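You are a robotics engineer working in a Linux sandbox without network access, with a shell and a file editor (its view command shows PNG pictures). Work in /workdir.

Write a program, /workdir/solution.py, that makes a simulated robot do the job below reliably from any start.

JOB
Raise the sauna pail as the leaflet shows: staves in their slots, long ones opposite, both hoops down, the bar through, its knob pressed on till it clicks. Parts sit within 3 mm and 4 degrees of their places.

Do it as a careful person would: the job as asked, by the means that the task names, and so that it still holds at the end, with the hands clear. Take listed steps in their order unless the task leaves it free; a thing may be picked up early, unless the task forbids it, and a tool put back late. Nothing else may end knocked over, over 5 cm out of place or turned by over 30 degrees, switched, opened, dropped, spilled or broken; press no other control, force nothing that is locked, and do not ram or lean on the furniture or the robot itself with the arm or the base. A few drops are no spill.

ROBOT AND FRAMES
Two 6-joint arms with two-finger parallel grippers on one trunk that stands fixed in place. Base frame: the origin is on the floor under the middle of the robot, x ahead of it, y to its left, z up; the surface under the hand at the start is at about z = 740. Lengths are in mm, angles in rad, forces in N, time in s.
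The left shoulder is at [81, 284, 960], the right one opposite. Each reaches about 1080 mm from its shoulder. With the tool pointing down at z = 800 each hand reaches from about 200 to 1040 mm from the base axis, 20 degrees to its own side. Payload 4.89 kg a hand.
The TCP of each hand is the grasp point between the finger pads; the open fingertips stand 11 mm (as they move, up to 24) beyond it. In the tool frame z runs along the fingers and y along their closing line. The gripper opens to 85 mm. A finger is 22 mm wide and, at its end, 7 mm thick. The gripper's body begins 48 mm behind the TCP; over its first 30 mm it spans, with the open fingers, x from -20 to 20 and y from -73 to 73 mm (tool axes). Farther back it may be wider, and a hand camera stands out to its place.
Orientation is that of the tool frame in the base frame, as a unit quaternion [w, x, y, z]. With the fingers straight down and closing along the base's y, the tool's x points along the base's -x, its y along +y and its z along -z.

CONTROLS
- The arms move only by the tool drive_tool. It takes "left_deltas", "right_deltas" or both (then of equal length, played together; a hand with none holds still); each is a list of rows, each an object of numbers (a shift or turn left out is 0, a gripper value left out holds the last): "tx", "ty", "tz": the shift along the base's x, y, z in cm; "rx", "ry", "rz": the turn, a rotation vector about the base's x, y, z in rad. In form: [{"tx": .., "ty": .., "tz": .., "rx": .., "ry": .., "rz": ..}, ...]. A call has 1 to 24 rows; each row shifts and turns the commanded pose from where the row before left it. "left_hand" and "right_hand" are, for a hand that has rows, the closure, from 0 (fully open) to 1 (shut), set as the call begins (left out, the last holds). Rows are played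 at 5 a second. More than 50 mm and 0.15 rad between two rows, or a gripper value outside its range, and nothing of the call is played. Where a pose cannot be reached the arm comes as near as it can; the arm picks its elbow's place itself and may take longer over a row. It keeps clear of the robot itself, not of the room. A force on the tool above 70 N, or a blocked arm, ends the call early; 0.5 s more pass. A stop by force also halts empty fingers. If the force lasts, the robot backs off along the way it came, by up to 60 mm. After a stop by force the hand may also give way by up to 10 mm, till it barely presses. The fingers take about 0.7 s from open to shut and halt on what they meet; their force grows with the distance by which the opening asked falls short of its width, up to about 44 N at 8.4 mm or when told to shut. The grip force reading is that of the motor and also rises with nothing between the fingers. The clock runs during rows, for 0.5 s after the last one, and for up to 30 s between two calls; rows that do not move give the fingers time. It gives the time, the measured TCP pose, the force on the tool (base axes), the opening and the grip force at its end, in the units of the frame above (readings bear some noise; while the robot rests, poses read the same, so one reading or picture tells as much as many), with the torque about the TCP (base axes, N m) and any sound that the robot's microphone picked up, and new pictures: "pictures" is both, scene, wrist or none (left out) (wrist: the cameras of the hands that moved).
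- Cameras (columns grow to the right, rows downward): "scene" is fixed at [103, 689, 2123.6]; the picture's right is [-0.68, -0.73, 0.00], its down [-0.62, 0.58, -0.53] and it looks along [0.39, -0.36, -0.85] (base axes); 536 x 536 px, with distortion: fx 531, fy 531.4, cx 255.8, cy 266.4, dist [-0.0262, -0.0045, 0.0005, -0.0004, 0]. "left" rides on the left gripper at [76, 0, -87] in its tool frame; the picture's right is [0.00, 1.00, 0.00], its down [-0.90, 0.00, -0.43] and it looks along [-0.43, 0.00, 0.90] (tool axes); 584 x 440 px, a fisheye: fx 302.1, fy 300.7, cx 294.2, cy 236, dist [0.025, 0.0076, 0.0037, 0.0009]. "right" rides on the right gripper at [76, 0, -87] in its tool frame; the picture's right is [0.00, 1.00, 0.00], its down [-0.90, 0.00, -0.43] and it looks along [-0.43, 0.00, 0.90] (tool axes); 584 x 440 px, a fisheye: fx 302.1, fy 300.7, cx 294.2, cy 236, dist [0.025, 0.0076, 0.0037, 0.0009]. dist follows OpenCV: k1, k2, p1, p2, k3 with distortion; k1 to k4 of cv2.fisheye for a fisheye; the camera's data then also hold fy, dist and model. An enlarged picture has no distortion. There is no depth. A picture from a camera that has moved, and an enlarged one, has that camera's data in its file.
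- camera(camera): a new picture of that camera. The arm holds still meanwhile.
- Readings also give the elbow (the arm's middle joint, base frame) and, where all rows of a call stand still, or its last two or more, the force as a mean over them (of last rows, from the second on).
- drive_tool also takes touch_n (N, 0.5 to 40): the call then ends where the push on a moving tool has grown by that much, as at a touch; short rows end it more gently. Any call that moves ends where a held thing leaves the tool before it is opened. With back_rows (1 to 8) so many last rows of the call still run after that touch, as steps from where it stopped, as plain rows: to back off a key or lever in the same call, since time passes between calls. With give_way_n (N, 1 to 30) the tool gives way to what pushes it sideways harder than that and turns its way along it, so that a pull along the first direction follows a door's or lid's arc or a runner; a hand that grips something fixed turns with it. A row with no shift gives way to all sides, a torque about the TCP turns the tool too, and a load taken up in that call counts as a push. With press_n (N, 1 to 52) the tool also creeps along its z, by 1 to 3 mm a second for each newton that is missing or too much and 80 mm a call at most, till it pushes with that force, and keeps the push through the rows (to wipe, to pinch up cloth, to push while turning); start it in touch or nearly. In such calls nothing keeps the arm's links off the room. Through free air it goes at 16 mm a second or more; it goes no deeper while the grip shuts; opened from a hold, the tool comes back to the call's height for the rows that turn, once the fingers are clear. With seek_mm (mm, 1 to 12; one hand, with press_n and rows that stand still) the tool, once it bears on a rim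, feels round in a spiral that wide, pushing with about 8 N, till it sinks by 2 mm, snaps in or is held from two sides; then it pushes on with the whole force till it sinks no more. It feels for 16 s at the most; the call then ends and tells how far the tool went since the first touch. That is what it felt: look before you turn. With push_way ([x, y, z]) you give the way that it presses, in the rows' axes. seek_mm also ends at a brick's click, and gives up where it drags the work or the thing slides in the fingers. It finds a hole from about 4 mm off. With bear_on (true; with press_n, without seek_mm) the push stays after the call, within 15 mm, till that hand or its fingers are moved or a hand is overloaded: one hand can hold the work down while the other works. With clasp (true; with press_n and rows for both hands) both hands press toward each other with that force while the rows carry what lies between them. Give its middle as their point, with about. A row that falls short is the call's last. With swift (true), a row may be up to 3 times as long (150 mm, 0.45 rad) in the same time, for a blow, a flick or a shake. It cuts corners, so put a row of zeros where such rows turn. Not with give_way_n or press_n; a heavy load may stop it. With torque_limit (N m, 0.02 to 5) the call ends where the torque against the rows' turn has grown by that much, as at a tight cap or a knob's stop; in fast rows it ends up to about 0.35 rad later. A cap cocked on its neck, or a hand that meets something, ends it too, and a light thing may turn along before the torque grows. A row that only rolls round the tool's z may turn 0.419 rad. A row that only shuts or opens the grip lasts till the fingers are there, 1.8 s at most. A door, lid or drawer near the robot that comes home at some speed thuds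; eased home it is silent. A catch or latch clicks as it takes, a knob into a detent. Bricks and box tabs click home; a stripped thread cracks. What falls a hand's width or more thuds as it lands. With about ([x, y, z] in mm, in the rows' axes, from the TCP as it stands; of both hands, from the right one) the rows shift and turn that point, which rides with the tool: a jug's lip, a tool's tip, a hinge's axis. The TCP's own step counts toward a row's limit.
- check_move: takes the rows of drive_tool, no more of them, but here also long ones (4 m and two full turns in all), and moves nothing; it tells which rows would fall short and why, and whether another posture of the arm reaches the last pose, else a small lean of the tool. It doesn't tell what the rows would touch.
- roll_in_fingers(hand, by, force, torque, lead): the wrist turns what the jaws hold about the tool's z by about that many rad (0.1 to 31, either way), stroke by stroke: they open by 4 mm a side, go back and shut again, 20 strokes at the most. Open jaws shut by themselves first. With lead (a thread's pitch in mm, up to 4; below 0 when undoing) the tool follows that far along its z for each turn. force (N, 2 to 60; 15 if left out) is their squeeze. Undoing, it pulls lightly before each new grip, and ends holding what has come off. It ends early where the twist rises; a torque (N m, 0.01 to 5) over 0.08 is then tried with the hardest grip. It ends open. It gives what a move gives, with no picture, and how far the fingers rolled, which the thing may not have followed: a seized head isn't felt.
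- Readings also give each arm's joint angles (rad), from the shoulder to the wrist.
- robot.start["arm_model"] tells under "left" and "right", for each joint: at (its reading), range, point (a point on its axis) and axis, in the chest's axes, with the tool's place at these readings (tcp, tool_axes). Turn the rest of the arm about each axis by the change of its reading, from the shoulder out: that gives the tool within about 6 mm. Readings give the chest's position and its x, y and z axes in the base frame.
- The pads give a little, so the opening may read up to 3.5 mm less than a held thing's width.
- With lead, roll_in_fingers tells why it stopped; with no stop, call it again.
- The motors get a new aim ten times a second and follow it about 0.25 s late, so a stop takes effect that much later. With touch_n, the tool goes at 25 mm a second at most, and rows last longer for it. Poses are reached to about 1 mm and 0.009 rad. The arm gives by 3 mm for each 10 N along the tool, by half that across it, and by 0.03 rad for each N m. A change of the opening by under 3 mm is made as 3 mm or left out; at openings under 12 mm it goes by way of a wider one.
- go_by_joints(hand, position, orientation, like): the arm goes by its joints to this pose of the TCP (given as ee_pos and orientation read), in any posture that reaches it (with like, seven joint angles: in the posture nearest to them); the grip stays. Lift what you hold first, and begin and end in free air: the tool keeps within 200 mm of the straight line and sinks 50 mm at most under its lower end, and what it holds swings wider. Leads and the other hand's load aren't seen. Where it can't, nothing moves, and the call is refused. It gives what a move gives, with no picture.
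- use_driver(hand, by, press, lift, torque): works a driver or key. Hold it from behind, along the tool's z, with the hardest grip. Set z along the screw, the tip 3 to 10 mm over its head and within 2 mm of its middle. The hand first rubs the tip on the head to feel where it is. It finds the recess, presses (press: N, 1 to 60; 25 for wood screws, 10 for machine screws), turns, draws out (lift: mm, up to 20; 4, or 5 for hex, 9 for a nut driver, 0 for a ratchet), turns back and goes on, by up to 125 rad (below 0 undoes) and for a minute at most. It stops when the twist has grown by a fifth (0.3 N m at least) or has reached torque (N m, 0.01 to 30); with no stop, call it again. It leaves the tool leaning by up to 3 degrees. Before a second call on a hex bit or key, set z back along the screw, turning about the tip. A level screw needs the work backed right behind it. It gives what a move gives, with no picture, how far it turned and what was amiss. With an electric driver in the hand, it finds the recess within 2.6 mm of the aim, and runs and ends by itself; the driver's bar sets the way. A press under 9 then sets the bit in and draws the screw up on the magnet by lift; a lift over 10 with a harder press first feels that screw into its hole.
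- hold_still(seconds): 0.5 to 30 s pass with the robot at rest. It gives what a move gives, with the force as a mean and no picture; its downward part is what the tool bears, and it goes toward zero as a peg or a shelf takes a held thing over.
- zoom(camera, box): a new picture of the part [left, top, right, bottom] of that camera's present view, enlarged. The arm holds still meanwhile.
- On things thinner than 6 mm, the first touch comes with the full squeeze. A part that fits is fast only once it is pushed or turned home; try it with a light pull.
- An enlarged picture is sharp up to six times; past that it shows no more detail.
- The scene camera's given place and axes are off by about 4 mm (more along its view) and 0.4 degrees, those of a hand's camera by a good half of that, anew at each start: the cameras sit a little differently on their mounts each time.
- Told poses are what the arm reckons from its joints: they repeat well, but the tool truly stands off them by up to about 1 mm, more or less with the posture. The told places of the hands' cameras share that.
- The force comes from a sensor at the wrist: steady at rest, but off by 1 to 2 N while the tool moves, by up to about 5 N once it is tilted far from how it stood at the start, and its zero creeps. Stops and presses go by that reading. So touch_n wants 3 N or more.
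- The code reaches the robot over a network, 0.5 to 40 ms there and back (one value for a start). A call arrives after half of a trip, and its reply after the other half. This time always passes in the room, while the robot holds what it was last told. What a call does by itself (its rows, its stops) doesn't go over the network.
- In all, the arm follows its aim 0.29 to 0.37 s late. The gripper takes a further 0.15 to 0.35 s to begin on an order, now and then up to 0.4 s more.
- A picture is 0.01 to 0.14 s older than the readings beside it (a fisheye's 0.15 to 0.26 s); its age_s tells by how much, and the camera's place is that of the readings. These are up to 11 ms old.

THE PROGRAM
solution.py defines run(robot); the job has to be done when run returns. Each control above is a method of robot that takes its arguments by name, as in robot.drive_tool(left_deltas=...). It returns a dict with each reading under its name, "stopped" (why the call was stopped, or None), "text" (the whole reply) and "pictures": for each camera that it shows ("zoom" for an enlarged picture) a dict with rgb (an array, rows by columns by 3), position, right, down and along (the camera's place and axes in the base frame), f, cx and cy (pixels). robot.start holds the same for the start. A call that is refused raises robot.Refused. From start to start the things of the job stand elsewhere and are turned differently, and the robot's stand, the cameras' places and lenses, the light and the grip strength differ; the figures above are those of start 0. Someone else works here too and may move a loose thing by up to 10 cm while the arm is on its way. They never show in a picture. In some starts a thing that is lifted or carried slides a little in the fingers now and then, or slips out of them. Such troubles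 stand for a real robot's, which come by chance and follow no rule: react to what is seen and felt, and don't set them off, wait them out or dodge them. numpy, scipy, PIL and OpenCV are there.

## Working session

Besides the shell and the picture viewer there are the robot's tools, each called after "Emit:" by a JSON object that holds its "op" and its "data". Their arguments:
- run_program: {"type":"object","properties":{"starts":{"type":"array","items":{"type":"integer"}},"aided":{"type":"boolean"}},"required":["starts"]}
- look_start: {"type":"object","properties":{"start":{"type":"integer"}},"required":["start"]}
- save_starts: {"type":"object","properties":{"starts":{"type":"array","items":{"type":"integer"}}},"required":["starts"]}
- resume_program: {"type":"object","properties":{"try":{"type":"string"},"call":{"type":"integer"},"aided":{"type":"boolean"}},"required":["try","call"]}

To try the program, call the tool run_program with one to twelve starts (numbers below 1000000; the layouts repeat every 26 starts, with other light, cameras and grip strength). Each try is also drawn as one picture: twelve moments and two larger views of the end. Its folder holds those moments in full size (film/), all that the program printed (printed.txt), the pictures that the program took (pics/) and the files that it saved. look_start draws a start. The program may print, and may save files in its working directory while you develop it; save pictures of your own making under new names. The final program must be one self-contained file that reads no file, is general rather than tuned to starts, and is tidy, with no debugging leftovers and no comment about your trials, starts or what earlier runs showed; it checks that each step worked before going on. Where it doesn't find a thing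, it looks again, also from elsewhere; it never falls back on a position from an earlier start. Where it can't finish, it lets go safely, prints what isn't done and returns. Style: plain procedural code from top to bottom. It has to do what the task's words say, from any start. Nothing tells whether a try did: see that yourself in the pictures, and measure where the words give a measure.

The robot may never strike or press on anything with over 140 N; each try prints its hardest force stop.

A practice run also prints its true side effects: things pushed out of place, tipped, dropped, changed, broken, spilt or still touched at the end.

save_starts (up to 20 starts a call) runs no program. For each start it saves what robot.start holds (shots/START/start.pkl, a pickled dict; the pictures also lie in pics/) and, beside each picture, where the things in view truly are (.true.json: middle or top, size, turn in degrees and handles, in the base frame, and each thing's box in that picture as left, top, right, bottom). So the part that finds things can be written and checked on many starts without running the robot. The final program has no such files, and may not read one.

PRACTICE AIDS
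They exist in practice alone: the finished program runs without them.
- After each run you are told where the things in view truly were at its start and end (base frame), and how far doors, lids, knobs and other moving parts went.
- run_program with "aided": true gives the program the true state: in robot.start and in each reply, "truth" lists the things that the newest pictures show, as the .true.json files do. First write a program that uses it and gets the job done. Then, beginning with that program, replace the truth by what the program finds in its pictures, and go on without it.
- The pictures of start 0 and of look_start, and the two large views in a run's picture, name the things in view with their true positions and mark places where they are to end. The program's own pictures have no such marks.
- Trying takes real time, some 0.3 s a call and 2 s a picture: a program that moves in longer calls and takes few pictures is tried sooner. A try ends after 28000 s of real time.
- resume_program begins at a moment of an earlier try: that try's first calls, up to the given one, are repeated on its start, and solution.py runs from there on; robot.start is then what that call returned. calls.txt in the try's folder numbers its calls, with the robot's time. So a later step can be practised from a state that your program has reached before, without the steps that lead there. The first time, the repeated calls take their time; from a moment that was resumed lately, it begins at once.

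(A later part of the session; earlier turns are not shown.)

```bash
cd /workdir; cat dev/p8_stave.py
```

```text
# ---------------------------------------------------------------- looking
class Trouble(Exception):
    """A step didn't go as planned."""


def move(robot, goals, widths=None, still=1):
    if any(T is None for T in goals.values()) or not travel(robot, goals, widths, still):
        raise Trouble("the arms found no way")


def calibrate(robot, hand):
    """Learns from views of the slots how the hand's camera sits, and where the base is for this arm."""
    centre, side, views = world["base"][:3, 3], SIDE[hand], []
    q = inverse(hand, pose_of(centre + [-60, 60 * side, 150], axes_from(-EZ, EY)))[0]
    for roll, eye in ((-2.3, (0, 0, 260)), (-0.8, (-170, 0, 230)), (-0.8, (0, 0, 260)), (0.8, (0, 0, 260)),
                      (0.8, (-30, 170 * side, 230)), (2.3, (0, 0, 260))):
        T = look_pose(hand, centre, centre + eye, start=np.append(q[:5], roll))
        if T is not None and travel(robot, {hand: T}, still=2):
            views.append(take_view(robot, hand, around(centre, 102)))
    for _ in range(2):
        world["bases"][hand] = fit_mount(hand, views) if views else None
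    if world["bases"][hand] is None:
        raise Trouble("the base's slots weren't seen clearly")


def survey(robot, twist=0.0):
    """Views of the whole bench, three of each of eight patches: a list of centres with their views."""
    patches = []
    for x, y in ((-90, -160), (190, -160), (190, 160), (-90, 160)):
        centres = {hand: world["base"][:3, 3] + [x, 320 * SIDE[hand] + y, -10] for hand in HANDS}
        views = {hand: [] for hand in HANDS}
        for way in heading(twist + np.pi * np.array([1, 1 / 3, -1 / 3])):
            move(robot, {hand: look_pose(hand, centre, centre + 140 * way + 400 * EZ) for hand, centre in centres.items()}, still=2)
            for hand in HANDS:
                views[hand].append(take_view(robot, hand, around(centres[hand], 215)))
        patches += [(centres[hand], views[hand]) for hand in HANDS]
    return patches


def list_staves(patches):
    """Enters all the loose staves that a survey shows."""
    found = [stave for centre, views in patches for stave in
             find_staves(views, centre, 215, [view for other, more in patches if other is not centre for view in more])]
    world["staves"] = []
    for stave in sorted(found, key=lambda stave: -stave["grade"]):
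        if not any(clash(other, stave) for other in world["staves"]):
            world["staves"].append(stave)
    trace("survey", len(world["staves"]), [(s["kind"][0], *stave_centre(s).round().tolist(), round(float(s["grade"]), 2)) for s in world["staves"]])  #DEV


def look_at(robot, hand, centre, radius, height=260.0):
    """Three views, from different sides, of what lies within the radius round centre."""
    back, views = unit((arms[hand]["root"] - centre) * [1, 1, 0]), []
    for angle in (1.9, 0.0, -1.9):
        eye = centre + 0.38 * height * rotation(angle * EZ) @ back + height * EZ
        T = look_pose(hand, centre, eye)
        if T is not None and travel(robot, {hand: T}, {hand: OPEN}, still=2):
            views.append(take_view(robot, hand, around(centre, radius)))
    if len(views) < 2:
        raise Trouble("no place to look from")
    return views


def look_for_staves(robot, hand, centre, radius=125.0):
    """Brings the list of loose staves up to date round centre, and marks those just seen."""
    centre = np.append(centre[:2], TABLE + 15)
    views = look_at(robot, hand, centre, radius, max(260, 1.9 * radius))

    def shown(stave):
        return np.mean([in_picture(view, project(view, stave_core(stave))).mean() for view in views])

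    seen = [stave for stave in find_staves(views, centre, radius) if shown(stave) > 0.8]
    kept = [stave for stave in world["staves"] if shown(stave) < 0.9 and not any(clash(other, stave) for other in seen)]
    world["staves"], world["fresh"] = seen + kept, seen
    trace("look", hand, centre[:2], "views", views[0]["n"], "left", len(world["staves"]), [(s["kind"][0], *stave_centre(s).round().tolist(), round(float(s["grade"]), 2)) for s in seen])  #DEV


# ---------------------------------------------------------------- holding
def hold(hand, kind, grip, width):
    """Notes that the hand holds a thing whose pose in the tool frame is grip."""
    arms[hand]["held"] = {"kind": kind, "grip": grip, "width": width}
    arms[hand]["load"] = carried_balls(grip, load_balls(kind))


def load_balls(kind):
    if kind in HOOP_SIZES:
        return np.hstack([circle(93)[::4] + 10 * EZ, np.full((24, 1), 16)])
    if kind in STAVES:
        return np.stack(grid([0], [-9, 9], np.append(np.arange(-2, TOP[kind] - 8, 12), TOP[kind] - 8), [11]), -1)
    return np.stack(grid([0], [0], np.arange(-9, BAR_LENGTH, 12) if kind == "bar" else [10], [12]), -1)


def holds(hand):
    held = arms[hand]["held"]
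    return held is not None and -4.5 < arms[hand]["width"] - held["width"] < 3.5


def forget_load(hand):
    arms[hand].update(held=None, load=np.zeros((0, 4)))


def between_pads(kind, grip, width):
    """The grip of a part once the pads have squared and centred it."""
    if kind in HOOP_SIZES:
        wall = apply(grip, unit(invert(grip)[:3, 3] * [1, 1, 0]) * np.mean(HOOP_SIZES[kind][:2]))
        return shift(y=-wall[1]) @ grip
    if kind not in STAVES:
        return shift(y=-grip[1, 3]) @ grip
    across = grip[:3, int(width > 25)]
    across = across * np.sign(across[1])
    grip = turned(np.cross(across, EY) * np.arccos(min(1.0, across[1])) / (length(np.cross(across, EY)) + 1e-9)) @ grip
    return shift(y=-apply(grip, np.array([-1.5 * (width < 12.5), 0, 0]))[1]) @ grip


def held_pose(hand):
    return arms[hand]["pose"] @ arms[hand]["held"]["grip"]


def locate_held(robot, holder, judge):
    """Looks with both cameras how a part sits in the hand. Gives its pose as the judge's arm reckons."""
    held = arms[holder]["held"]
    kind, T, tool = held["kind"], held_pose(holder), arms[holder]["pose"]
    views = [take_view(robot, hand, surroundings(kind, T, 18)) for hand in (judge, OTHER[judge])]
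    views[1]["told"] = pose_of((world["bases"][judge] - world["bases"][OTHER[judge]])[:3, 3]) @ views[1]["told"]
    flips = FLIPS if kind in STAVES else FLIPS[::2] if kind == "knob" else FLIPS[:1]
    sign, spread = (0.5, (6, 6, 6, 0.1, 0.1, 0.15)) if kind in STAVES else (0, (6, 6, 6, 0.03, 0.03, 0.001))

    def best_fit(starts, flips, reaches):
        middle = pose_of(middle_of(kind))
        starts = [start @ middle @ np.diag(signs + (1,)) @ invert(middle) for start in starts for signs in flips]
        return sorted((fit_model(PARTS[kind], start, views, reaches, sign, spread) for start in starts), key=lambda fit: -fit[1])

    found, grade = best_fit([T], flips[:1] if held.get("sure") else flips, (5, 3, 1.8, 1.0))[0]
    if grade < 0.6:
        slips = [turned(angle * tool[:3, 1], tool[:3, 3]) @ T @ shift(z=way)
                 for angle, way in zip(*grid([0, -0.12, 0.12, -0.26, 0.26, -0.42, 0.42], [0, -9, 9, -20, 20]))]
        rough = best_fit(slips, flips[:1], (7, 4, 2.5))[:2]
        slipped = best_fit([start for start, _ in rough], flips, (4, 2.5, 1.8, 1.0))[0]
        if slipped[1] > grade + 0.06:
            found, grade = slipped
    d = invert(T) @ found; trace("held", holder, judge, "views", views[0]["n"], kind, round(grade, 2), d[:3, 3], np.degrees(turn_between(np.eye(4), d)), "w", arms[holder]["width"])  #DEV
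    if grade < 0.4:
        raise Trouble("the part in the hand wasn't seen clearly")
    hold(holder, kind, invert(tool) @ found, held["width"])
    arms[holder]["held"]["sure"] = grade > 0.6
    return found


# ---------------------------------------------------------------- picking up and putting down
def reach_down(robot, hand, T, force=5.0):
    """Moves gently to T and stops at a touch. Gives the way that was left."""
    reply = go(robot, hand, T, step=5.0, touch_n=force)
    left = length((T - arms[hand]["pose"])[:3, 3]) if reply["stopped"] else 0.0
    if reply["stopped"]: trace("   touched", hand, "left", round(left, 1), arms[hand]["force"])  #DEV
    return left


def trim(robot, hand, T, point, trimmed=np.eye(4), way=EZ):
    """Shifts the aim from trimmed @ T till a point of the tool is read in line, along way, with its place at T."""
    for _ in range(3):
        miss = apply(T, point) - apply(arms[hand]["pose"], point)
        miss -= way * (miss @ way)
        trace("      trim", miss, arms[hand]["force"])  #DEV
        if length(miss) < 0.6 or length(arms[hand]["force"]) > 4:
            break
        trimmed = pose_of(0.8 * miss) @ trimmed
        go(robot, hand, trimmed @ T, still=1)
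    return trimmed


def back_off(robot, hand, back=35.0, up=55.0):
    T = arms[hand]["aim"] @ shift(z=-back)
    go(robot, hand, T, shift(z=up) @ T)


def pick_up(robot, kind, S, plan, covers=()):
    """Picks up the part that lies at the pose S, after a last look at it."""
    hand, T = plan["hand"], plan["tool"]
    trace("pick", hand, kind, apply(S, middle_of(kind)), round(plan["cost"], 1), plan.get("info"), plan["opening"])  #DEV
    move(robot, {hand: approach(T)[0]}, {hand: plan["opening"]})
    go(robot, hand, approach(T)[1], still=1)
    view, upright = take_view(robot, hand, surroundings(kind, S, 10)), np.abs(S[2, :3]) > 0.7
    spread = np.append(2 - 1.7 * upright, 0.001 + 0.02 * upright)
    found, grade = fit_model(PARTS[kind], S, [view], (4, 2.5, 1.5), int(kind in STAVES), spread, covers)
    drift = apply(found, middle_of(kind)) - apply(S, middle_of(kind))
    trace("   check view", view["n"], round(grade, 2), drift)  #DEV
    if grade < 0.4 or length(drift) > 5:
        raise Trouble("the part isn't where it was")
    S, T = pose_of(drift * [1, 1, 0]) @ S, pose_of(drift * [1, 1, 0]) @ T
    go(robot, hand, approach(T)[2])
    left = reach_down(robot, hand, T)
    if left > 4.5:
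        raise Trouble("the fingers met something on their way down")
    if left:
        go(robot, hand, arms[hand]["aim"] @ shift(z=-2.0))
    set_width(robot, hand, 0)
    hold(hand, kind, between_pads(kind, invert(arms[hand]["pose"]) @ S, plan["width"]), plan["width"])
    trace("   shut", arms[hand]["width"], arms[hand]["force"])  #DEV
    if holds(hand):
        go(robot, hand, shift(z=20) @ arms[hand]["aim"], step=7.0)
        go(robot, hand, shift(z=55) @ arms[hand]["aim"], step=20.0)
    if not holds(hand):
        raise Trouble("the part didn't stay in the fingers")


def park(robot, hand):
    """Lays the held stave down out of the way."""
    held, T = arms[hand]["held"], parking_pose(hand)
    if T is None:
        raise Trouble("there is no free place for a stave")
    trace("park", hand, T[:3, 3])  #DEV
    move(robot, {hand: shift(z=70) @ T})
    go(robot, hand, shift(z=14) @ T)
    reach_down(robot, hand, shift(z=-4) @ T, 4.0)
    if holds(hand):
        world["staves"].append({"kind": held["kind"], "pose": T @ held["grip"], "grade": 0.7})
        world["parked"].append(stave_centre(world["staves"][-1]))
    else:
        raise Trouble("the stave slipped out")
    set_width(robot, hand, held["width"] + 16)
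    forget_load(hand)
    back_off(robot, hand)


# ---------------------------------------------------------------- handing over and standing staves
def hand_over(robot, giver, slot):
    """Passes the stave to the other hand, unless a look at it shows that another grasp is needed."""
    taker = OTHER[giver]
    for grasp, width in next_grasps(giver, slot)[:4]:
        T = meeting_pose(giver, grasp, width)
        if T is not None:
            break
    else:
        raise Trouble("the hands found no way to meet")
    planned = T @ arms[giver]["held"]["grip"] @ grasp
    trace("meet", giver, T[:3, 3], T[:3, 2], planned[:3, 2], "grasp", grasp[:3, 3], grasp[:3, 2], width)  #DEV
    move(robot, {giver: T, taker: planned @ shift(z=-60)}, {taker: width + 20}, still=2)
    S = locate_held(robot, giver, taker)
    options = [(S @ grasp, width) for grasp, width in next_grasps(giver, slot)[:12]]
    options = [(goal, opening) for goal, opening in options if opening == width and reaches(taker, goal, arms[taker]["aim"])[0]
               and length((goal - planned)[:3, 3]) < 25 and length(turn_between(goal, planned)) < 0.45]
    if not options:
        trace("   other grasp needed")  #DEV
        return
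    goal = options[0][0]
    go(robot, taker, goal @ shift(z=-55), goal @ shift(z=-38))
    if reach_down(robot, taker, goal, 6.0) > 3 or not holds(giver):
        go(robot, taker, goal @ shift(z=-60))
        raise Trouble("the second hand didn't get round the stave")
    set_width(robot, taker, 0)
    kind = arms[giver]["held"]["kind"]
    hold(taker, kind, between_pads(kind, invert(arms[taker]["pose"]) @ S, width), width)
    arms[taker]["held"]["sure"] = arms[giver]["held"]["sure"]
    trace("   taken", arms[taker]["width"], arms[taker]["force"], arms[giver]["force"])  #DEV
    loser = giver if holds(taker) else taker
    opening = (arms[giver]["held"]["width"] if loser == giver else width) + 20
    forget_load(loser)
    set_width(robot, loser, opening)
    go(robot, loser, arms[loser]["aim"] @ shift(z=-70))
    if loser == taker:
        raise Trouble("the second hand didn't get hold of the stave")


def ready_for(hand, slot):
    held = arms[hand]["held"]
    grasp = invert(held["grip"])
    return held["width"] < 12.5 and grasp[2, 3] > STEP + 15 and can_stand(hand, slot, grasp[None], -1.0)[0]


def stand_stave(robot, hand, slot):
    """Stands the held stave in the slot, unless a look at it shows that another grasp is needed."""
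    kind, other = arms[hand]["held"]["kind"], OTHER[hand]
    high, low, over, home = way_in(hand, slot)
    poses = [S @ invert(arms[hand]["held"]["grip"]) for S in (high, low, home)]
    watching = watching_pose(other, apply(high, stave_middle(kind) - 10 * EZ), high[:3, 0], poses)
    move(robot, {hand: poses[0], other: watching}, {other: OPEN}, still=2)
    locate_held(robot, hand, hand)
    if not ready_for(hand, slot):
        trace("   not ready after look")  #DEV
        return
    grasp = invert(arms[hand]["held"]["grip"])
    go(robot, hand, high @ grasp)
    if go(robot, hand, shift(z=25) @ low @ grasp, step=18.0)["stopped"] or reach_down(robot, hand, low @ grasp, 6.0):
        go(robot, hand, high @ grasp)
        raise Trouble("something lies beside the slot")
    for aside in ((0, 0), (0, 2), (0, -2), (-1.8, 0), (1.8, 0)):
        reach_down(robot, hand, over @ shift(*aside) @ grasp, 6.0)
        trimmed = trim(robot, hand, over @ shift(*aside) @ grasp, apply(invert(grasp), -TENON * EZ))
        lag = trimmed[:3, 3]  #DEV
        reach_down(robot, hand, trimmed @ home @ shift(*aside, -4) @ grasp, 7.0)
        at = invert(home) @ held_pose(hand)
        for force in (12.0, 18.0, 25.0):
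            if 1.5 < at[2, 3] < TENON - 1.2:
                trace("      push", force, at[:3, 3], arms[hand]["force"] @ home[:3, :3])  #DEV
                reach_down(robot, hand, shift(z=-at[2, 3] - 1.5 - 0.2 * force) @ arms[hand]["aim"], force)
                at = invert(home) @ held_pose(hand)
        trace("   seat", slot, aside, "lag", lag, "at", at[:3, 3], "force", arms[hand]["force"] @ home[:3, :3], arms[hand]["width"])  #DEV
        if not holds(hand):
            raise Trouble("the stave slipped out")
        if at[2, 3] < 4:
            break
        go(robot, hand, trimmed @ over @ shift(*aside) @ grasp, step=5.0)
    else:
        go(robot, hand, low @ grasp, high @ grasp, step=12.0)
        raise Trouble("the tenon didn't find its slot")
    go(robot, hand, shift(z=1.0) @ arms[hand]["aim"])
    forget_load(hand)
    set_width(robot, hand, 22)
    world["placed"][slot] = kind
    go(robot, hand, shift(z=35) @ arms[hand]["aim"], step=12.0)
    go(robot, hand, shift(z=60) @ arms[hand]["aim"])


def hinders(stave, slot):
    """Whether a loose stave lies on the base, or so near the slot that it can't be taken once that is filled."""
    core, place = stave_core(stave)[:, :2], (world["base"] @ slot_frame(slot))[:2, 3]
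    return (length(core - world["base"][:2, 3]).min() < BASE_RADIUS + 2 or length(core - place).min() < 45
            or length(core.mean(0) - place) < 100)


def choose_stave(slot, kind):
    """The stave to pick next, for this slot or to get it out of the way, with the plan for it."""
    staves = world["staves"]
    wanted = [stave for stave in staves if hinders(stave, slot)] or [stave for stave in staves if stave["kind"] == kind]
    fits = {hand: can_stand(hand, slot, top_grasps(kind)[0]).any() for hand in HANDS}
    options = [(np.inf, None, None)]
    for stave in staves:
        centre = stave_centre(stave)
        apart = min([length(stave_core(stave)[:, None] - stave_core(other)).min() for other in wanted], default=np.inf)
        parked = any(length(centre - place) < 15 for place in world["parked"])
        if (apart == 0 or apart < 35 and not parked) and not any(lies_on(other, stave) for other in staves):
            plan = plan_pick(stave, {hand: 4.0 * (not fits[OTHER[hand]]) for hand in HANDS}, scene_boxes(stave))
            cost = (plan["cost"] + min(length(centre - world["base"][:3, 3]), 280) / 40 + 10 * max(0, 0.62 - stave["grade"])
                    + (8 + apart / 5) * (apart > 0) - 2.5 * any(stave is other for other in world["fresh"])
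                    + 3 * sum(length(centre - place) < 25 for place in world["failed"]))
            options.append((cost, stave, plan))
    return min(options, key=lambda option: option[0])[1:]


def fetch_stave(robot, slot, kind):
    """Picks up a stave for the slot, or one that is in the way."""
    world["fresh"] = []
    for _ in range(6):
        stave, plan = choose_stave(slot, kind)
        if stave is None:
            world["surveys"] += 1
            list_staves(survey(robot, 0.7 * world["surveys"]))
            if choose_stave(slot, kind)[0] is None:
                break
        elif any(stave is other for other in world["fresh"]):
            world["doubts"] = [stave_centre(stave)]
            world["failed"].append(stave_centre(stave))
            covers = [(STAVES[other["kind"]], other["pose"]) for other in world["fresh"] if other is not stave]
            pick_up(robot, stave["kind"], stave["pose"], plan, covers)
            world["staves"] = [other for other in world["staves"] if other is not stave]
            world["doubts"] = []
            world["failed"].pop()
            return
        else:
            look_for_staves(robot, plan["hand"], stave_centre(stave), 125 + 20 * (stave["kind"] == "long"))
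    raise Trouble("no %s stave was found that can be taken" % kind)


def recover(robot):
    """After trouble: opens hands that hold nothing sure, raises them and notes where a load may have fallen."""
    for hand in HANDS:
        drive(robot, {hand: []}, still=1)
        held = arms[hand]["held"]
        if held and not holds(hand):
            world["doubts"].append(arms[hand]["pose"][:3, 3])
            forget_load(hand)
            set_width(robot, hand, max(arms[hand]["width"], held["width"]) + 12)
        if room_gap(hand, posture(hand), obstacles())[0] < 10:
            back_off(robot, hand, 0 if arms[hand]["held"] else 25, 60)


def fill_slot(robot, slot, kind):
    """One move towards having a stave stand in the slot."""
    hand = next((hand for hand in HANDS if arms[hand]["held"]), None)
    if hand is None and world["doubts"]:
        place = world["doubts"].pop()
        look_for_staves(robot, "left" if place[1] > 0 else "right", place, 200.0)
    elif hand is None:
        fetch_stave(robot, slot, kind)
    elif not holds(hand):
        raise Trouble("the stave slipped out")
    elif arms[hand]["held"]["width"] > 12.5 and (arms[hand]["held"]["kind"] != kind or any(hinders(stave, slot) for stave in world["staves"])):
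        park(robot, hand)
    elif arms[hand]["held"]["kind"] == kind and ready_for(hand, slot):
        stand_stave(robot, hand, slot)
    else:
        hand_over(robot, hand, slot)


def next_slot():
    """The slot to fill next, in the leaflet's order, and its kind of stave."""
    for kind, fronts in (("long", ([4], [12])), ("short", ([3, 2, 1, 0], [13, 14, 15, 0])), ("short", ([5, 6, 7, 8], [11, 10, 9, 8]))):
        slots = [next((slot for slot in front if slot not in world["placed"]), None) for front in fronts]
        slots = [slot for slot in slots if slot is not None]
        if slots:
            return min(slots, key=lambda slot: (slot % 8 == 0, sum(hinders(stave, slot) for stave in world["staves"]))), kind


def raise_staves(robot):
    while len(world["placed"]) < SLOTS:
        slot, kind = next_slot()
        trace("=== slot", slot, kind, "calls", world["calls"])  #DEV
        snapshot()  #DEV
        world["troubles"] = 0
        for _ in range(60):
            try:
                fill_slot(robot, slot, kind)
            except Trouble as trouble:
                trace("TROUBLE", trouble)  #DEV
                world["troubles"] += 1
                if world["troubles"] > 8:
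                    raise
                recover(robot)
            if slot in world["placed"]:
                break
        else:
            raise Trouble("a stave couldn't be stood in its slot")


def get_ready(robot):
    world.update(mount={}, bases={}, staves=[], fresh=[], failed=[], doubts=[], parked=[], troubles=0, placed={}, things={}, surveys=0, layer=130.0)
    for hand in HANDS:
        arms[hand] = {"lens": make_view(robot.start["pictures"][hand], hand), "held": None, "load": np.zeros((0, 4)),
                      "root": np.array(robot.start["arm_model"][hand]["point"][0]) + robot.start["chest position"]}
    read(robot.start)
    for hand in HANDS:
        arms[hand]["aim"] = arms[hand]["pose"]
    world["base"] = max((spot_base(arms[hand]["lens"]) for hand in HANDS), key=lambda found: found[0])[1]
    world["fixed"] = [box(pose_of(world["base"][:3, 3]), (180, -330, -20), (450, 330, 240))]
    for hand in HANDS:
        calibrate(robot, hand)
    world["base"] = pose_of(sum(world["bases"].values())[:3, 3] / 2, world["bases"]["left"][:3, :3])
    patches = survey(robot)
    views = [view for _, views in patches for view in views]
    find_fixed(views)
    list_staves(patches)
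    for name in MODELS:
        grade, T = find_thing(name, views, world["base"][:3, 3] + 60 * EX, np.array([360, 680]))
        if grade > 0.5:
            world["things"][name] = T
    if "bar" in world["things"]:
        T = world["things"]["bar"]
        rest = pose_of(apply(T, 91 * EZ) * [1, 1, 0] + TABLE * EZ, axes_from(EZ, T[:3, 2]))
        world["fixed"] += [box(rest, (-17, -68, 0), (17, 68, 9))] + [box(rest, (-17, y - 9, 0), (17, y + 9, 24)) for y in (-58, 58)]
        world["staves"] = [stave for stave in world["staves"] if has_room(stave)]
    world["layer"] = 45.0
```

```bash
cd /workdir; cat dev/p7_plan.py; cat dev/e7.py dev/e8.py dev/resume_head.py dev/load.py dev/sv.py dev/st.py
```

```text
# ---------------------------------------------------------------- what stands in the way
BENCH = box(np.eye(4), (0, -1500, TABLE - 100), (2000, 1500, TABLE))


def stave_boxes(stave):
    T, top = stave["pose"], TOP[stave["kind"]]
    return [box(T, (-7, -17, 0), (6.5, 17, STEP)), box(T, (-7, -16.5, STEP), (4, 16.5, top)), box(T, (-4, -10, -TENON), (4, 10, 0))]


def thing_boxes(name, T):
    if name in HOOP_SIZES:
        inner, outer, height = HOOP_SIZES[name]
        return [box(T @ turned(k * np.pi / 10 * EZ), (inner - 1, -15, 0), (outer, 15, height)) for k in range(20)]
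    if name == "bar":
        return [box(T, (-6, -6, 0), (6, 6, BAR_LENGTH)), box(T, (-12, -12, -HEAD_LENGTH), (12, 12, 0))]
    return [box(T, (-13, -13, 0), (13, 13, KNOB_LENGTH))]


def standing_stave(slot, kind, base=None):
    return {"kind": kind, "pose": (world["base"] if base is None else base) @ slot_frame(slot)}


def scene_boxes(*left_out):
    """Boxes round everything on the bench but the staves, or the things by name, that are left out."""
    staves = [stave for stave in world["staves"] if not any(stave is other for other in left_out)]
    staves += [standing_stave(slot, kind) for slot, kind in world["placed"].items()]
    things = [part for name, T in world["things"].items() if name not in left_out for part in thing_boxes(name, T)]
    return world["fixed"] + things + [part for stave in staves for part in stave_boxes(stave)]


def obstacles():
    """What a travelling arm keeps clear of: a layer over the bench and whatever stands out of it."""
    layer = box(np.eye(4), (0, -1500, TABLE), (2000, 1500, TABLE + world["layer"]))
    tall = [(T, half) for T, half in scene_boxes() if T[2, 3] + np.abs(T[2, :3]) @ half > TABLE + world["layer"]]
    return [layer] + tall


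def lies_on(upper, lower):
    """Whether one stave keeps another from being lifted."""
    points = apply(lower["pose"], np.stack(grid([0], [-15, 0, 15], np.arange(-8, TOP[lower["kind"]], 6)), -1))
    T = upper["pose"]
    return upper is not lower and blocked(STAVES[upper["kind"]], apply(invert(T), points + 6 * EZ), 0 * points + T[2, :3], -1.5).any()


# ---------------------------------------------------------------- choosing grasps
def tool_on(points, along, closing, width, depth):
    """Tool poses whose fingertips, shut to this width, reach depth beyond the points."""
    return pose_of(points + unit(along) * np.reshape(depth - fingertip(width), (-1, 1)), axes_from(along, closing))


def approach(T):
    """Poses on the way down to a grasp, from the highest on."""
    return [shift(z=55) @ T @ shift(z=-35), shift(z=25) @ T @ shift(z=-35), T @ shift(z=-35), T @ shift(z=-15), T]


def best_grasp(T, cost, opening, width, hands, boxes, own=(), least=1.0):
    """The cheapest of the tool poses T that a hand reaches with its fingers clear: cost, hand, index.

    The fingers are open to opening on their way, and shut to width; own are boxes round the thing itself.
    """
    tips = np.concatenate([hand_balls(opening)[:60][hand_balls(opening)[:60, 2] > fingertip(opening) - 9]])
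    shut = hand_balls(width)[:60]
    shut = shut[shut[:, 2] > fingertip(width) - 4]
    costs = np.array([cost + 0.25 * np.nan_to_num(np.where(reaches(hand, T, approach(T)[0]), joint_cost(
        inverse(hand, T), inverse(hand, rest_pose(hand))), np.inf), nan=np.inf, posinf=np.inf) + hands[hand] for hand in hands])
    k = np.flatnonzero(np.isfinite(costs.min(0)))
    k = k[box_gaps(carried_balls(T[k], shut), [BENCH] + boxes, 1.0).min(1) > 0.7]
    gap = box_gaps(carried_balls(T[k], tips), boxes, 5.0).min(1)
    k, gap = k[gap > least], gap[gap > least]
    costs = costs[:, k] + 0.12 * (5 - gap) ** 2
    order = np.argsort(costs, axis=None)[:1500]
    for first in range(0, len(order), 30):
        rows, columns = np.unravel_index(order[first:first + 30], costs.shape)
        clear = np.isfinite(costs[rows, columns])
        for step in reversed(approach(T[k[columns]])):
            clear[clear] = hand_gap(step[clear], opening, [BENCH] + boxes + list(own)) > least
        for row, column in zip(rows[clear], columns[clear]):
            hand = list(hands)[row]
            balls = np.concatenate([link_balls(forward(hand, inverse(hand, T[k[column]]))[1])[0],
                                    carried_balls(T[k[column]], hand_balls(opening)[-8:])])
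            if box_gaps(balls, [BENCH] + boxes).min() > 6:
                return costs[row, column], hand, k[column]
    return np.inf, None, None


def plan_pick(stave, hands, boxes):
    """The best way to pick a stave up: its cost, hand, tool pose, opening and the width to be felt."""
    S, top, best = stave["pose"], TOP[stave["kind"]], {"cost": np.inf}
    upright = abs(S[2, 2]) > 0.8
    for skews, openings in (([0], (20, 11)), ([-0.6, -0.3, 0.3, 0.6], (42,))):
        for axis, width in ((1, 35.0), (0, 12.0)):
            if abs(S[2, axis]) > 0.75 or best["cost"] < 6 and any(skews):
                continue
            if upright:
                places, depths = [top - 12 if S[2, 2] > 0 else 8], [12]
            else:
                places, depths = np.arange(8, top - 6, 10), [9, 5.5, 3.5, 1.5, -1, -3.5] if axis else [12, 6, 0, -6]
            place, pitch, roll, skew, side, depth = grid(
                places, np.radians([0, -12, 12, -25, 25, -38, 38, -50, 50]),
                np.radians([0, -6, 6, -12, 12] + ([-25, 25] if abs(S[2, axis]) > 0.2 else [])), skews, [1, -1], depths)
            closing = rotation(skew[:, None] * EZ) @ S[:3, axis]
            down = unit(closing * closing[:, 2:] - EZ)
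            lean = rotation(roll[:, None] * np.cross(closing, down))
            along = (lean @ rotation(pitch[:, None] * closing) @ down[..., None])[..., 0]
            closing = (lean @ closing[..., None])[..., 0] * side[:, None]
            T = tool_on(apply(S, place[:, None] * EZ), along, closing, width, depth)
            bite = depth + (7 if axis else 17) + 8 * np.abs(np.sin(pitch)) - 17 * np.abs(np.sin(roll)) * axis
            cost = ((pitch / 0.6) ** 2 + (roll / 0.17) ** 2 + 4 * (skew != 0) + 3 * np.abs(skew) + 1 - along[:, 2] ** 2
                    + np.where(bite < 5, np.inf, np.clip(12 - bite, 0, None) ** 2 / 12))
            cost += axis if upright else ((place - 0.42 * top) / 30) ** 2 + 2 * (place > top - 48)
            for spare in openings:
                if best["cost"] > cost.min() + 1.5 + (spare < 15):
                    total, hand, k = best_grasp(T, cost + (spare < 15), width + spare, width, hands, boxes, stave_boxes(stave))
                    if total < best["cost"]:
                        best = {"cost": total, "hand": hand, "tool": T[k], "opening": width + spare, "width": width}
                        best["info"] = (place[k], np.degrees([pitch[k], roll[k], skew[k]]).round(), depth[k])  #DEV
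    return best


def top_grasps(kind):
    """Tool poses, in the stave's frame, that take it by the faces at its top, with their costs."""
    tilt, aside, side = grid(np.radians([0, -8, 8, -16, 16, -26, 26, -38, 38]), [0, -5, 5], [1, -1])
    points = np.stack([0 * aside - 1.5, aside, 0 * aside + TOP[kind] - 16], -1)
    along = rotation(tilt[:, None] * EX) @ -EZ
    return tool_on(points, along, side[:, None] * EX, 11, 13 - 8 * np.abs(tilt)), (tilt / 0.3) ** 2 + np.abs(aside) / 8


def passing_grasps():
    """Tool poses, in the stave's frame, that leave its top to the other hand, with their costs and widths."""
    tilt, side = grid(np.radians([0, -25, 25, -50, 50]), [1, -1])
    foot = tool_on(10 * EZ, rotation(tilt[:, None] * EX) @ EZ, side[:, None] * EX, 14, 11)
    place, way, lean, hand_side = grid([44, 30], [1, -1], np.radians([0, -20, 20]), [1, -1])
    middle = tool_on(place[:, None] * EZ, way[:, None] * (rotation(lean[:, None] * EY) @ EX), hand_side[:, None] * EY, 35, 11)
    costs = np.concatenate([tilt ** 2, 0.3 + lean ** 2 + (44 - place) / 40])
    return np.concatenate([foot, middle]), costs, np.array([14.0] * len(foot) + [35.0] * len(middle))


def way_in(hand, slot):
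    """A stave's poses on its way into the slot: high up, low outside the ring, over the slot and home."""
    home = world["bases"][hand] @ slot_frame(slot)
    return [home @ shift(15, 0, TOP["short"] + TENON + 8), home @ shift(15, 0, TENON + 6), home @ shift(z=TENON + 5), home]


def can_stand(hand, slot, grasps, gap=2.0):
    """Which of the tool poses, given in the stave's frame, let the hand stand a stave in the slot."""
    high, low, over, home = (T @ grasps for T in way_in(hand, slot))
    boxes, good = scene_boxes(), reaches(hand, home, over, low, high)
    for T, width in ((home, 22), (shift(z=20) @ home, 22), (shift(z=50) @ home, 22), (low, 11), (shift(z=30) @ low, 11)):
        good[good] = hand_gap(T[good], width, boxes) > gap
    good[good] = box_gaps(link_balls(forward(hand, inverse(hand, home[good]))[1]), boxes).min(1, initial=30) > 10
    return good


def hands_apart(grip, width, grasps, openings):
    """Which grasps, in the stave's frame, leave room beside a hand that holds the stave with this grip."""
    holder = carried_balls(invert(grip), np.concatenate([hand_balls(width), hand_balls(width + 20)]))
    return np.array([min(ball_gap(carried_balls(T @ shift(z=-back), hand_balls(opening)), holder) for back in (0, 20)) > 3
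                     for T, opening in zip(grasps, openings)], bool)


def next_grasps(giver, slot):
    """Grasps for the other hand, best first: one for the slot if there is any, else one to pass the stave back from."""
    held = arms[giver]["held"]
    grasps, costs = top_grasps(held["kind"])
    widths = np.full(len(grasps), 11.0)
    good = can_stand(OTHER[giver], slot, grasps)
    good[good] = hands_apart(held["grip"], held["width"], grasps[good], widths[good] + 20)
    if good.any():
        q = inverse(OTHER[giver], way_in(OTHER[giver], slot)[3] @ grasps)
        costs = costs + 0.25 * joint_cost(q, inverse(OTHER[giver], rest_pose(OTHER[giver])))
    else:
        grasps, costs, widths = passing_grasps()
        good = hands_apart(held["grip"], held["width"], grasps, widths + 20)
    return [(grasps[k], widths[k]) for k in np.argsort(costs) if good[k]]


def jitter(count):
    """Costs that make a choice come out differently after each trouble."""
    return min(world["troubles"], 3) * np.random.default_rng(world["troubles"]).random(count)


ATTITUDES = Rotation.random(2500, random_state=0).as_matrix()


def meeting_pose(giver, grasp, width):
    """The giver's tool pose for handing its load over, where the taker's pose in the load's frame is grasp."""
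    taker, base = OTHER[giver], world["base"][:3, 3]
    to_taker = arms[giver]["held"]["grip"] @ grasp
    R = ATTITUDES[(ATTITUDES[:, 2, 2] < 0.15) & (ATTITUDES[:, 2] @ to_taker[:3, 2] < 0.15)]
    places = base + np.stack(grid([-70, 10], [-230, 230], [150, 210]), -1)
    T = pose_of(places[:, None], R).reshape(-1, 4, 4)
    poses = {giver: [T, T @ shift(z=-70)], taker: [T @ to_taker @ shift(z=-60), T @ to_taker]}
    good = reaches(giver, *poses[giver]) & reaches(taker, *poses[taker])
    q = {hand: [inverse(hand, pose[good]) for pose in poses[hand]] for hand in HANDS}
    T = T[good]
    cost = (T[:, 2, 3] - base[2]) / 100 - (T[:, 0, 3] - base[0]) / 300
    for hand in HANDS:
        cost += 0.4 * joint_cost(q[hand][0], posture(hand)) + 0.6 * joint_cost(q[hand][0], inverse(hand, rest_pose(hand)))
    boxes = obstacles()
    for k in np.argsort(cost + jitter(len(cost)))[:60]:
        links = {hand: link_balls(forward(hand, q[hand][hand == taker][k])[1]) for hand in HANDS}
        if (all(room_gap(hand, np.array([a[k] for a in q[hand]]), boxes).min() > 20 for hand in HANDS)
                and all(ball_gap(links[hand], arm_balls(OTHER[hand], q[OTHER[hand]][hand != taker][k]))[0] > 45 for hand in HANDS)):
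            return T[k]
    return None


def watching_pose(hand, target, facing, other_poses):
    """A tool pose from which the camera sees target at close range, about along facing or against it."""
    other_q, ways = inverse(OTHER[hand], np.array(other_poses)), heading(np.arange(18) * np.pi / 9)
    own_side = unit((arms[hand]["root"] - target) * [1, 1, 0] + 300 * SIDE[hand] * EY)
    for way in ways[np.argsort(jitter(len(ways)) / 2 - np.abs(ways @ facing) - ways @ own_side)[:8]]:
        T = look_pose(hand, target, target + 230 * way + 120 * EZ, other_q=other_q)
        if T is not None:
            return T
    return None


def parking_pose(hand):
    """A tool pose that lays the held stave down in a free place away from the base."""
    held, base = arms[hand]["held"], world["base"][:3, 3]
    grip, middle = held["grip"], stave_middle(held["kind"])
    axis = int(np.abs(grip[1, :2]).argmin())
    up = -np.sign(grip[2, axis]) * np.eye(3)[axis]
    x, y, turn, level = grid(np.arange(-200, 260, 20), SIDE[hand] * np.arange(-100, 620, 20), np.arange(12) * np.pi / 6, [0, 22])
    R = rotation(turn[:, None] * EZ) @ axes_from(up, EZ).T
    centres = np.stack([base[0] + x, base[1] + y, TABLE + level + (7, 17)[axis]], -1)
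    S = pose_of(centres - R @ middle, R)
    T = S @ invert(grip)
    good = (np.hypot(x, y) > 215) & reaches(hand, T, shift(30, 0, 0) @ T, shift(z=70) @ T)
    S, T, level = S[good], T[good], level[good]
    cost = length((T - arms[hand]["pose"])[:, :3, 3]) / 300 + 0.3 * joint_cost(inverse(hand, T), posture(hand))
    others = np.array([stave_centre(stave) for stave in world["staves"]] + [base])
    cost += np.clip(130 - length(apply(S, middle)[:, None] - others).min(1), 0, None) / 60
    hoops = [box(P, (-90, -90, 0), (90, 90, 30)) for name, P in world["things"].items() if name in HOOP_SIZES]
    boxes = scene_boxes() + hoops
    feet = np.stack(grid([0], [0], [-4, middle[2], 2 * middle[2] + 4], [0]), -1)
    room = np.stack(grid([0], [0], np.linspace(0, 2 * middle[2], 9), [1]), -1)
    room[2:7, 3] = 14
    flat = [(P, half) for P, half in boxes if P[2, 3] + np.abs(P[2, :3]) @ half > TABLE + 22.9]
    for k in np.array_split(np.argsort(cost), len(cost) // 1500 + 1):
        under = carried_balls(S[k], feet)
        under[..., 2] = TABLE + 20
        k = k[(level[k] == 0) | (box_gaps(under, world["racks"]).max(1) < -1)]
        margin = carried_balls(S[k], room) + [0, 0, 0, 24]
        k = k[np.where(level[k] == 0, box_gaps(margin, boxes, 1.0).min(1), box_gaps(margin, flat, 1.0).min(1)) > 0]
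        k = [i for i in k if all(cv2.pointPolygonTest(world["bench"], tuple(p[:2]), True) > 35 for p in apply(S[i], feet[:, :3]))]
        for i in k[:40]:
            if hand_gap(np.array([shift(z=z) @ T[i] for z in (2, 30)]), held["width"] + 16, boxes).min() > 1:
                return T[i]
    return None
def run(robot):
    try:
        get_ready(robot)
        raise_staves(robot)
        snapshot()
        print("done", world["calls"])
    except Trouble as t:
        print("stopped", t, len(world["placed"]))
def resume_state(robot, path):
    w, a, nv = pickle.load(open(path, "rb")); world.update(w); arms.update(a)
    for hand in HANDS: arms[hand]["aim"] = arms[hand]["aim"]
    read(robot.start)


def run(robot):
    resume_state(robot, "/workdir/runs/012_start19/state_0792.pkl")
    for name in HOOP_SIZES:
        lower_hoop(robot, name)
        world["things"][name] = world["base"] @ shift(z=0 if name == "wide" else STEP)
        view_pail(robot, 60); snapshot()
    thread_bar(robot); snapshot()
    press_knob(robot)
    view_pail(robot, 100)
    move(robot, {h: rest_pose(h) for h in HANDS})
def resume_state(robot, path):
    w, a, nv = pickle.load(open(path, "rb")); world.update(w); arms.update(a)
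    for hand in HANDS: arms[hand]["aim"] = arms[hand]["aim"]
    read(robot.start)


import glob, pickle, json, sys
sys.path.insert(0,'/workdir/dev')
from mont import mont
np.set_printoptions(precision=2, suppress=True, linewidth=220)
def load_view(f):
    v=pickle.load(open(f,'rb')); v['rgb']=cv2.imdecode(v['rgb'],1); 
    if 'hidden' in v:
        a=dict(arms); arms.update({h:dict(arms[h],**v['arms'][h]) for h in HANDS}); v['arms at']=arm_depths(v); arms.update(a)
    else: v['arms at']=cv2.imdecode(v['arms at'],0)
    v['hidden']=(v['arms at']<255).astype(np.uint8); return v
def load_views(d,idx=None):
    fs=sorted(glob.glob(d+'/views_*.pkl'))
    return [load_view(f) for f in (fs if idx is None else [d+'/views_%03d.pkl'%i for i in idx])]
def truth(s):
    T={}
    for c in ('scene','left','right'):
        for t in json.load(open(f'/workdir/shots/{s%26}/pics/000_{c}.true.json'))['things']: T[tuple(t['centre'])]=t
    return list(T.values())
def shown(v,mask=True):
    im=v['rgb'][:,:,::-1].copy()
    if mask: cv2.drawContours(im,cv2.findContours(v['hidden'],cv2.RETR_LIST,cv2.CHAIN_APPROX_SIMPLE)[0],-1,(255,0,255),1)
    return im
SV=[0,1,2,4,7,9,14,15,19,23]
def load_run(s,calib=True):
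    d=f'/workdir/runs/010_start{s}'; w,tags=pickle.load(open(d+'/world.pkl','rb')); V=load_views(d)
    world.clear(); world.update(w); world['mount']={}
    if calib and os.path.exists(d+'/calib.pkl'): world.update(pickle.load(open(d+'/calib.pkl','rb')))
    return V,tags
def ortho(V,low,high,z,step,T=None,best=False):
    P=level_grid(low,high,z,step)
    if T is not None: P=apply(T,P.reshape(-1,3)).reshape(P.shape)
    acc=np.zeros(P.shape,np.float32); W=np.zeros(P.shape[:2],np.float32)
    for v in V:
        uv=project(v,P); c=camera_pose(v); ok=in_picture(v,uv)&(sample(v['hidden'],uv)==0)&((P-c[:3,3])@c[:3,2]>30)
        w=ok*(unit(c[:3,3]-P)[...,2]**(200 if best else 4)+1e-30)
        acc+=w[...,None]*sample(v['rgb'],uv); W+=w
    return (acc/(W[...,None]+1e-37))[::-1,::-1,::-1].astype(np.uint8).copy()
def ticks(im,low,high,step,every=20):
    for x in range(int(np.ceil(low[0]/every))*every,int(high[0]),every):
        r=im.shape[0]-1-int(round((x-low[0])/step)); cv2.putText(im,str(x),(0,r+4),0,.35,(255,255,255))
        for y in range(int(np.ceil(low[1]/every))*every,int(high[1]),every):
            c=im.shape[1]-1-int(round((y-low[1])/step)); cv2.circle(im,(c,r),1,(255,255,0),-1); cv2.putText(im,str(y),(c-10,10),0,.35,(255,255,255))
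    return im
def draw(im,v,model,T,col,cre=0):
    p,t,w,rim=visible_edges(model,T,camera_pose(v)[:3,3],cre)
    for a,b in zip(project(v,p-2*t),project(v,p+2*t)): cv2.line(im,tuple(np.clip(a*16,-1e5,1e5).astype(int)),tuple(np.clip(b*16,-1e5,1e5).astype(int)),col,1,cv2.LINE_AA,4)
def tiles(V,tags):
    G={}
    for v,g in zip(V,tags):
        if g[0]=='survey': G.setdefault(g[1:3],(g[3],[]))[1].append(v)
    return list(G.values())
def crop(v,c,items,r=80,size=380,cre=1):
    u=project(v,c); k=size/(2*r*scale_of(v,c)); w=dict(v)
    w['focal']=v['focal']*k; w['centre']=(v['centre']-u)*k+size/2
    im=cv2.warpAffine(v['rgb'][:,:,::-1],np.array([[k,0,size/2-k*u[0]],[0,k,size/2-k*u[1]]]),(size,size),flags=cv2.INTER_CUBIC)
    for m,T,col in items: draw(im,w,m,T,col,cre)
    return im
def load_state(d,n=None):
    fs=sorted(glob.glob(d+'/state_*.pkl')); f=fs[-1] if n is None else d+'/state_%04d.pkl'%n
    w,a,nv=pickle.load(open(f,'rb')); world.clear(); world.update(w); arms.update(a); return nv
# sv.py rundir out cols size idx...   montage of saved views
import sys,pickle,cv2,numpy as np
d,out,cols,size=sys.argv[1],sys.argv[2],int(sys.argv[3]),int(sys.argv[4])
ims=[]
for i in sys.argv[5:]:
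    v=pickle.load(open(f'{d}/views_{int(i):03d}.pkl','rb')); im=cv2.imdecode(v['rgb'],1)[:,:,::-1].copy(); h=cv2.imdecode(v['hidden'],0) if 'hidden' in v else (cv2.imdecode(v['arms at'],0)<255).astype(np.uint8)
    cv2.drawContours(im,cv2.findContours(h,cv2.RETR_LIST,cv2.CHAIN_APPROX_SIMPLE)[0],-1,(255,0,255),1)
    k=size/max(im.shape[:2]); im=cv2.resize(im,None,fx=k,fy=k,interpolation=cv2.INTER_AREA); c=np.zeros((size,size,3),np.uint8); c[:im.shape[0],:im.shape[1]]=im[:size,:size]
    cv2.putText(c,i+v['camera'][0],(4,16),0,.6,(0,255,255),2); ims.append(c)
while len(ims)%cols: ims.append(0*ims[0])
cv2.imwrite(out,np.vstack([np.hstack(ims[k:k+cols]) for k in range(0,len(ims),cols)]))
import sys,re,glob,numpy as np
for d in sorted(glob.glob('/workdir/runs/'+sys.argv[1]+'_start*'),key=lambda d:int(d.split('start')[-1])):
    L=open(d+'/log.txt').read().split('\n')
    c=lambda w:sum(w in l for l in L)
    gr=[float(re.search(r'(?:short|long) ([\d.]+)',l).group(1)) for l in L if re.search(r'\] held .*(short|long)',l)]
    print(d.split('/')[-1],L[-2][:18],'picks',c('] pick '),'parks',c('] park '),'meets',c('] meet '),'seats',c(' seat '),'looks',c('] look '),'surveys',c('] survey'),'notready',c('not ready'),'other',c('other grasp'),'heldgrade min/med',min(gr,default=0),np.median(gr))
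    for i,l in enumerate(L):
        if 'TROUBLE' in l or 'travel failed' in l or 'TEXT' in l and len(sys.argv)>2: print('    ',i+1,l[:200])
```

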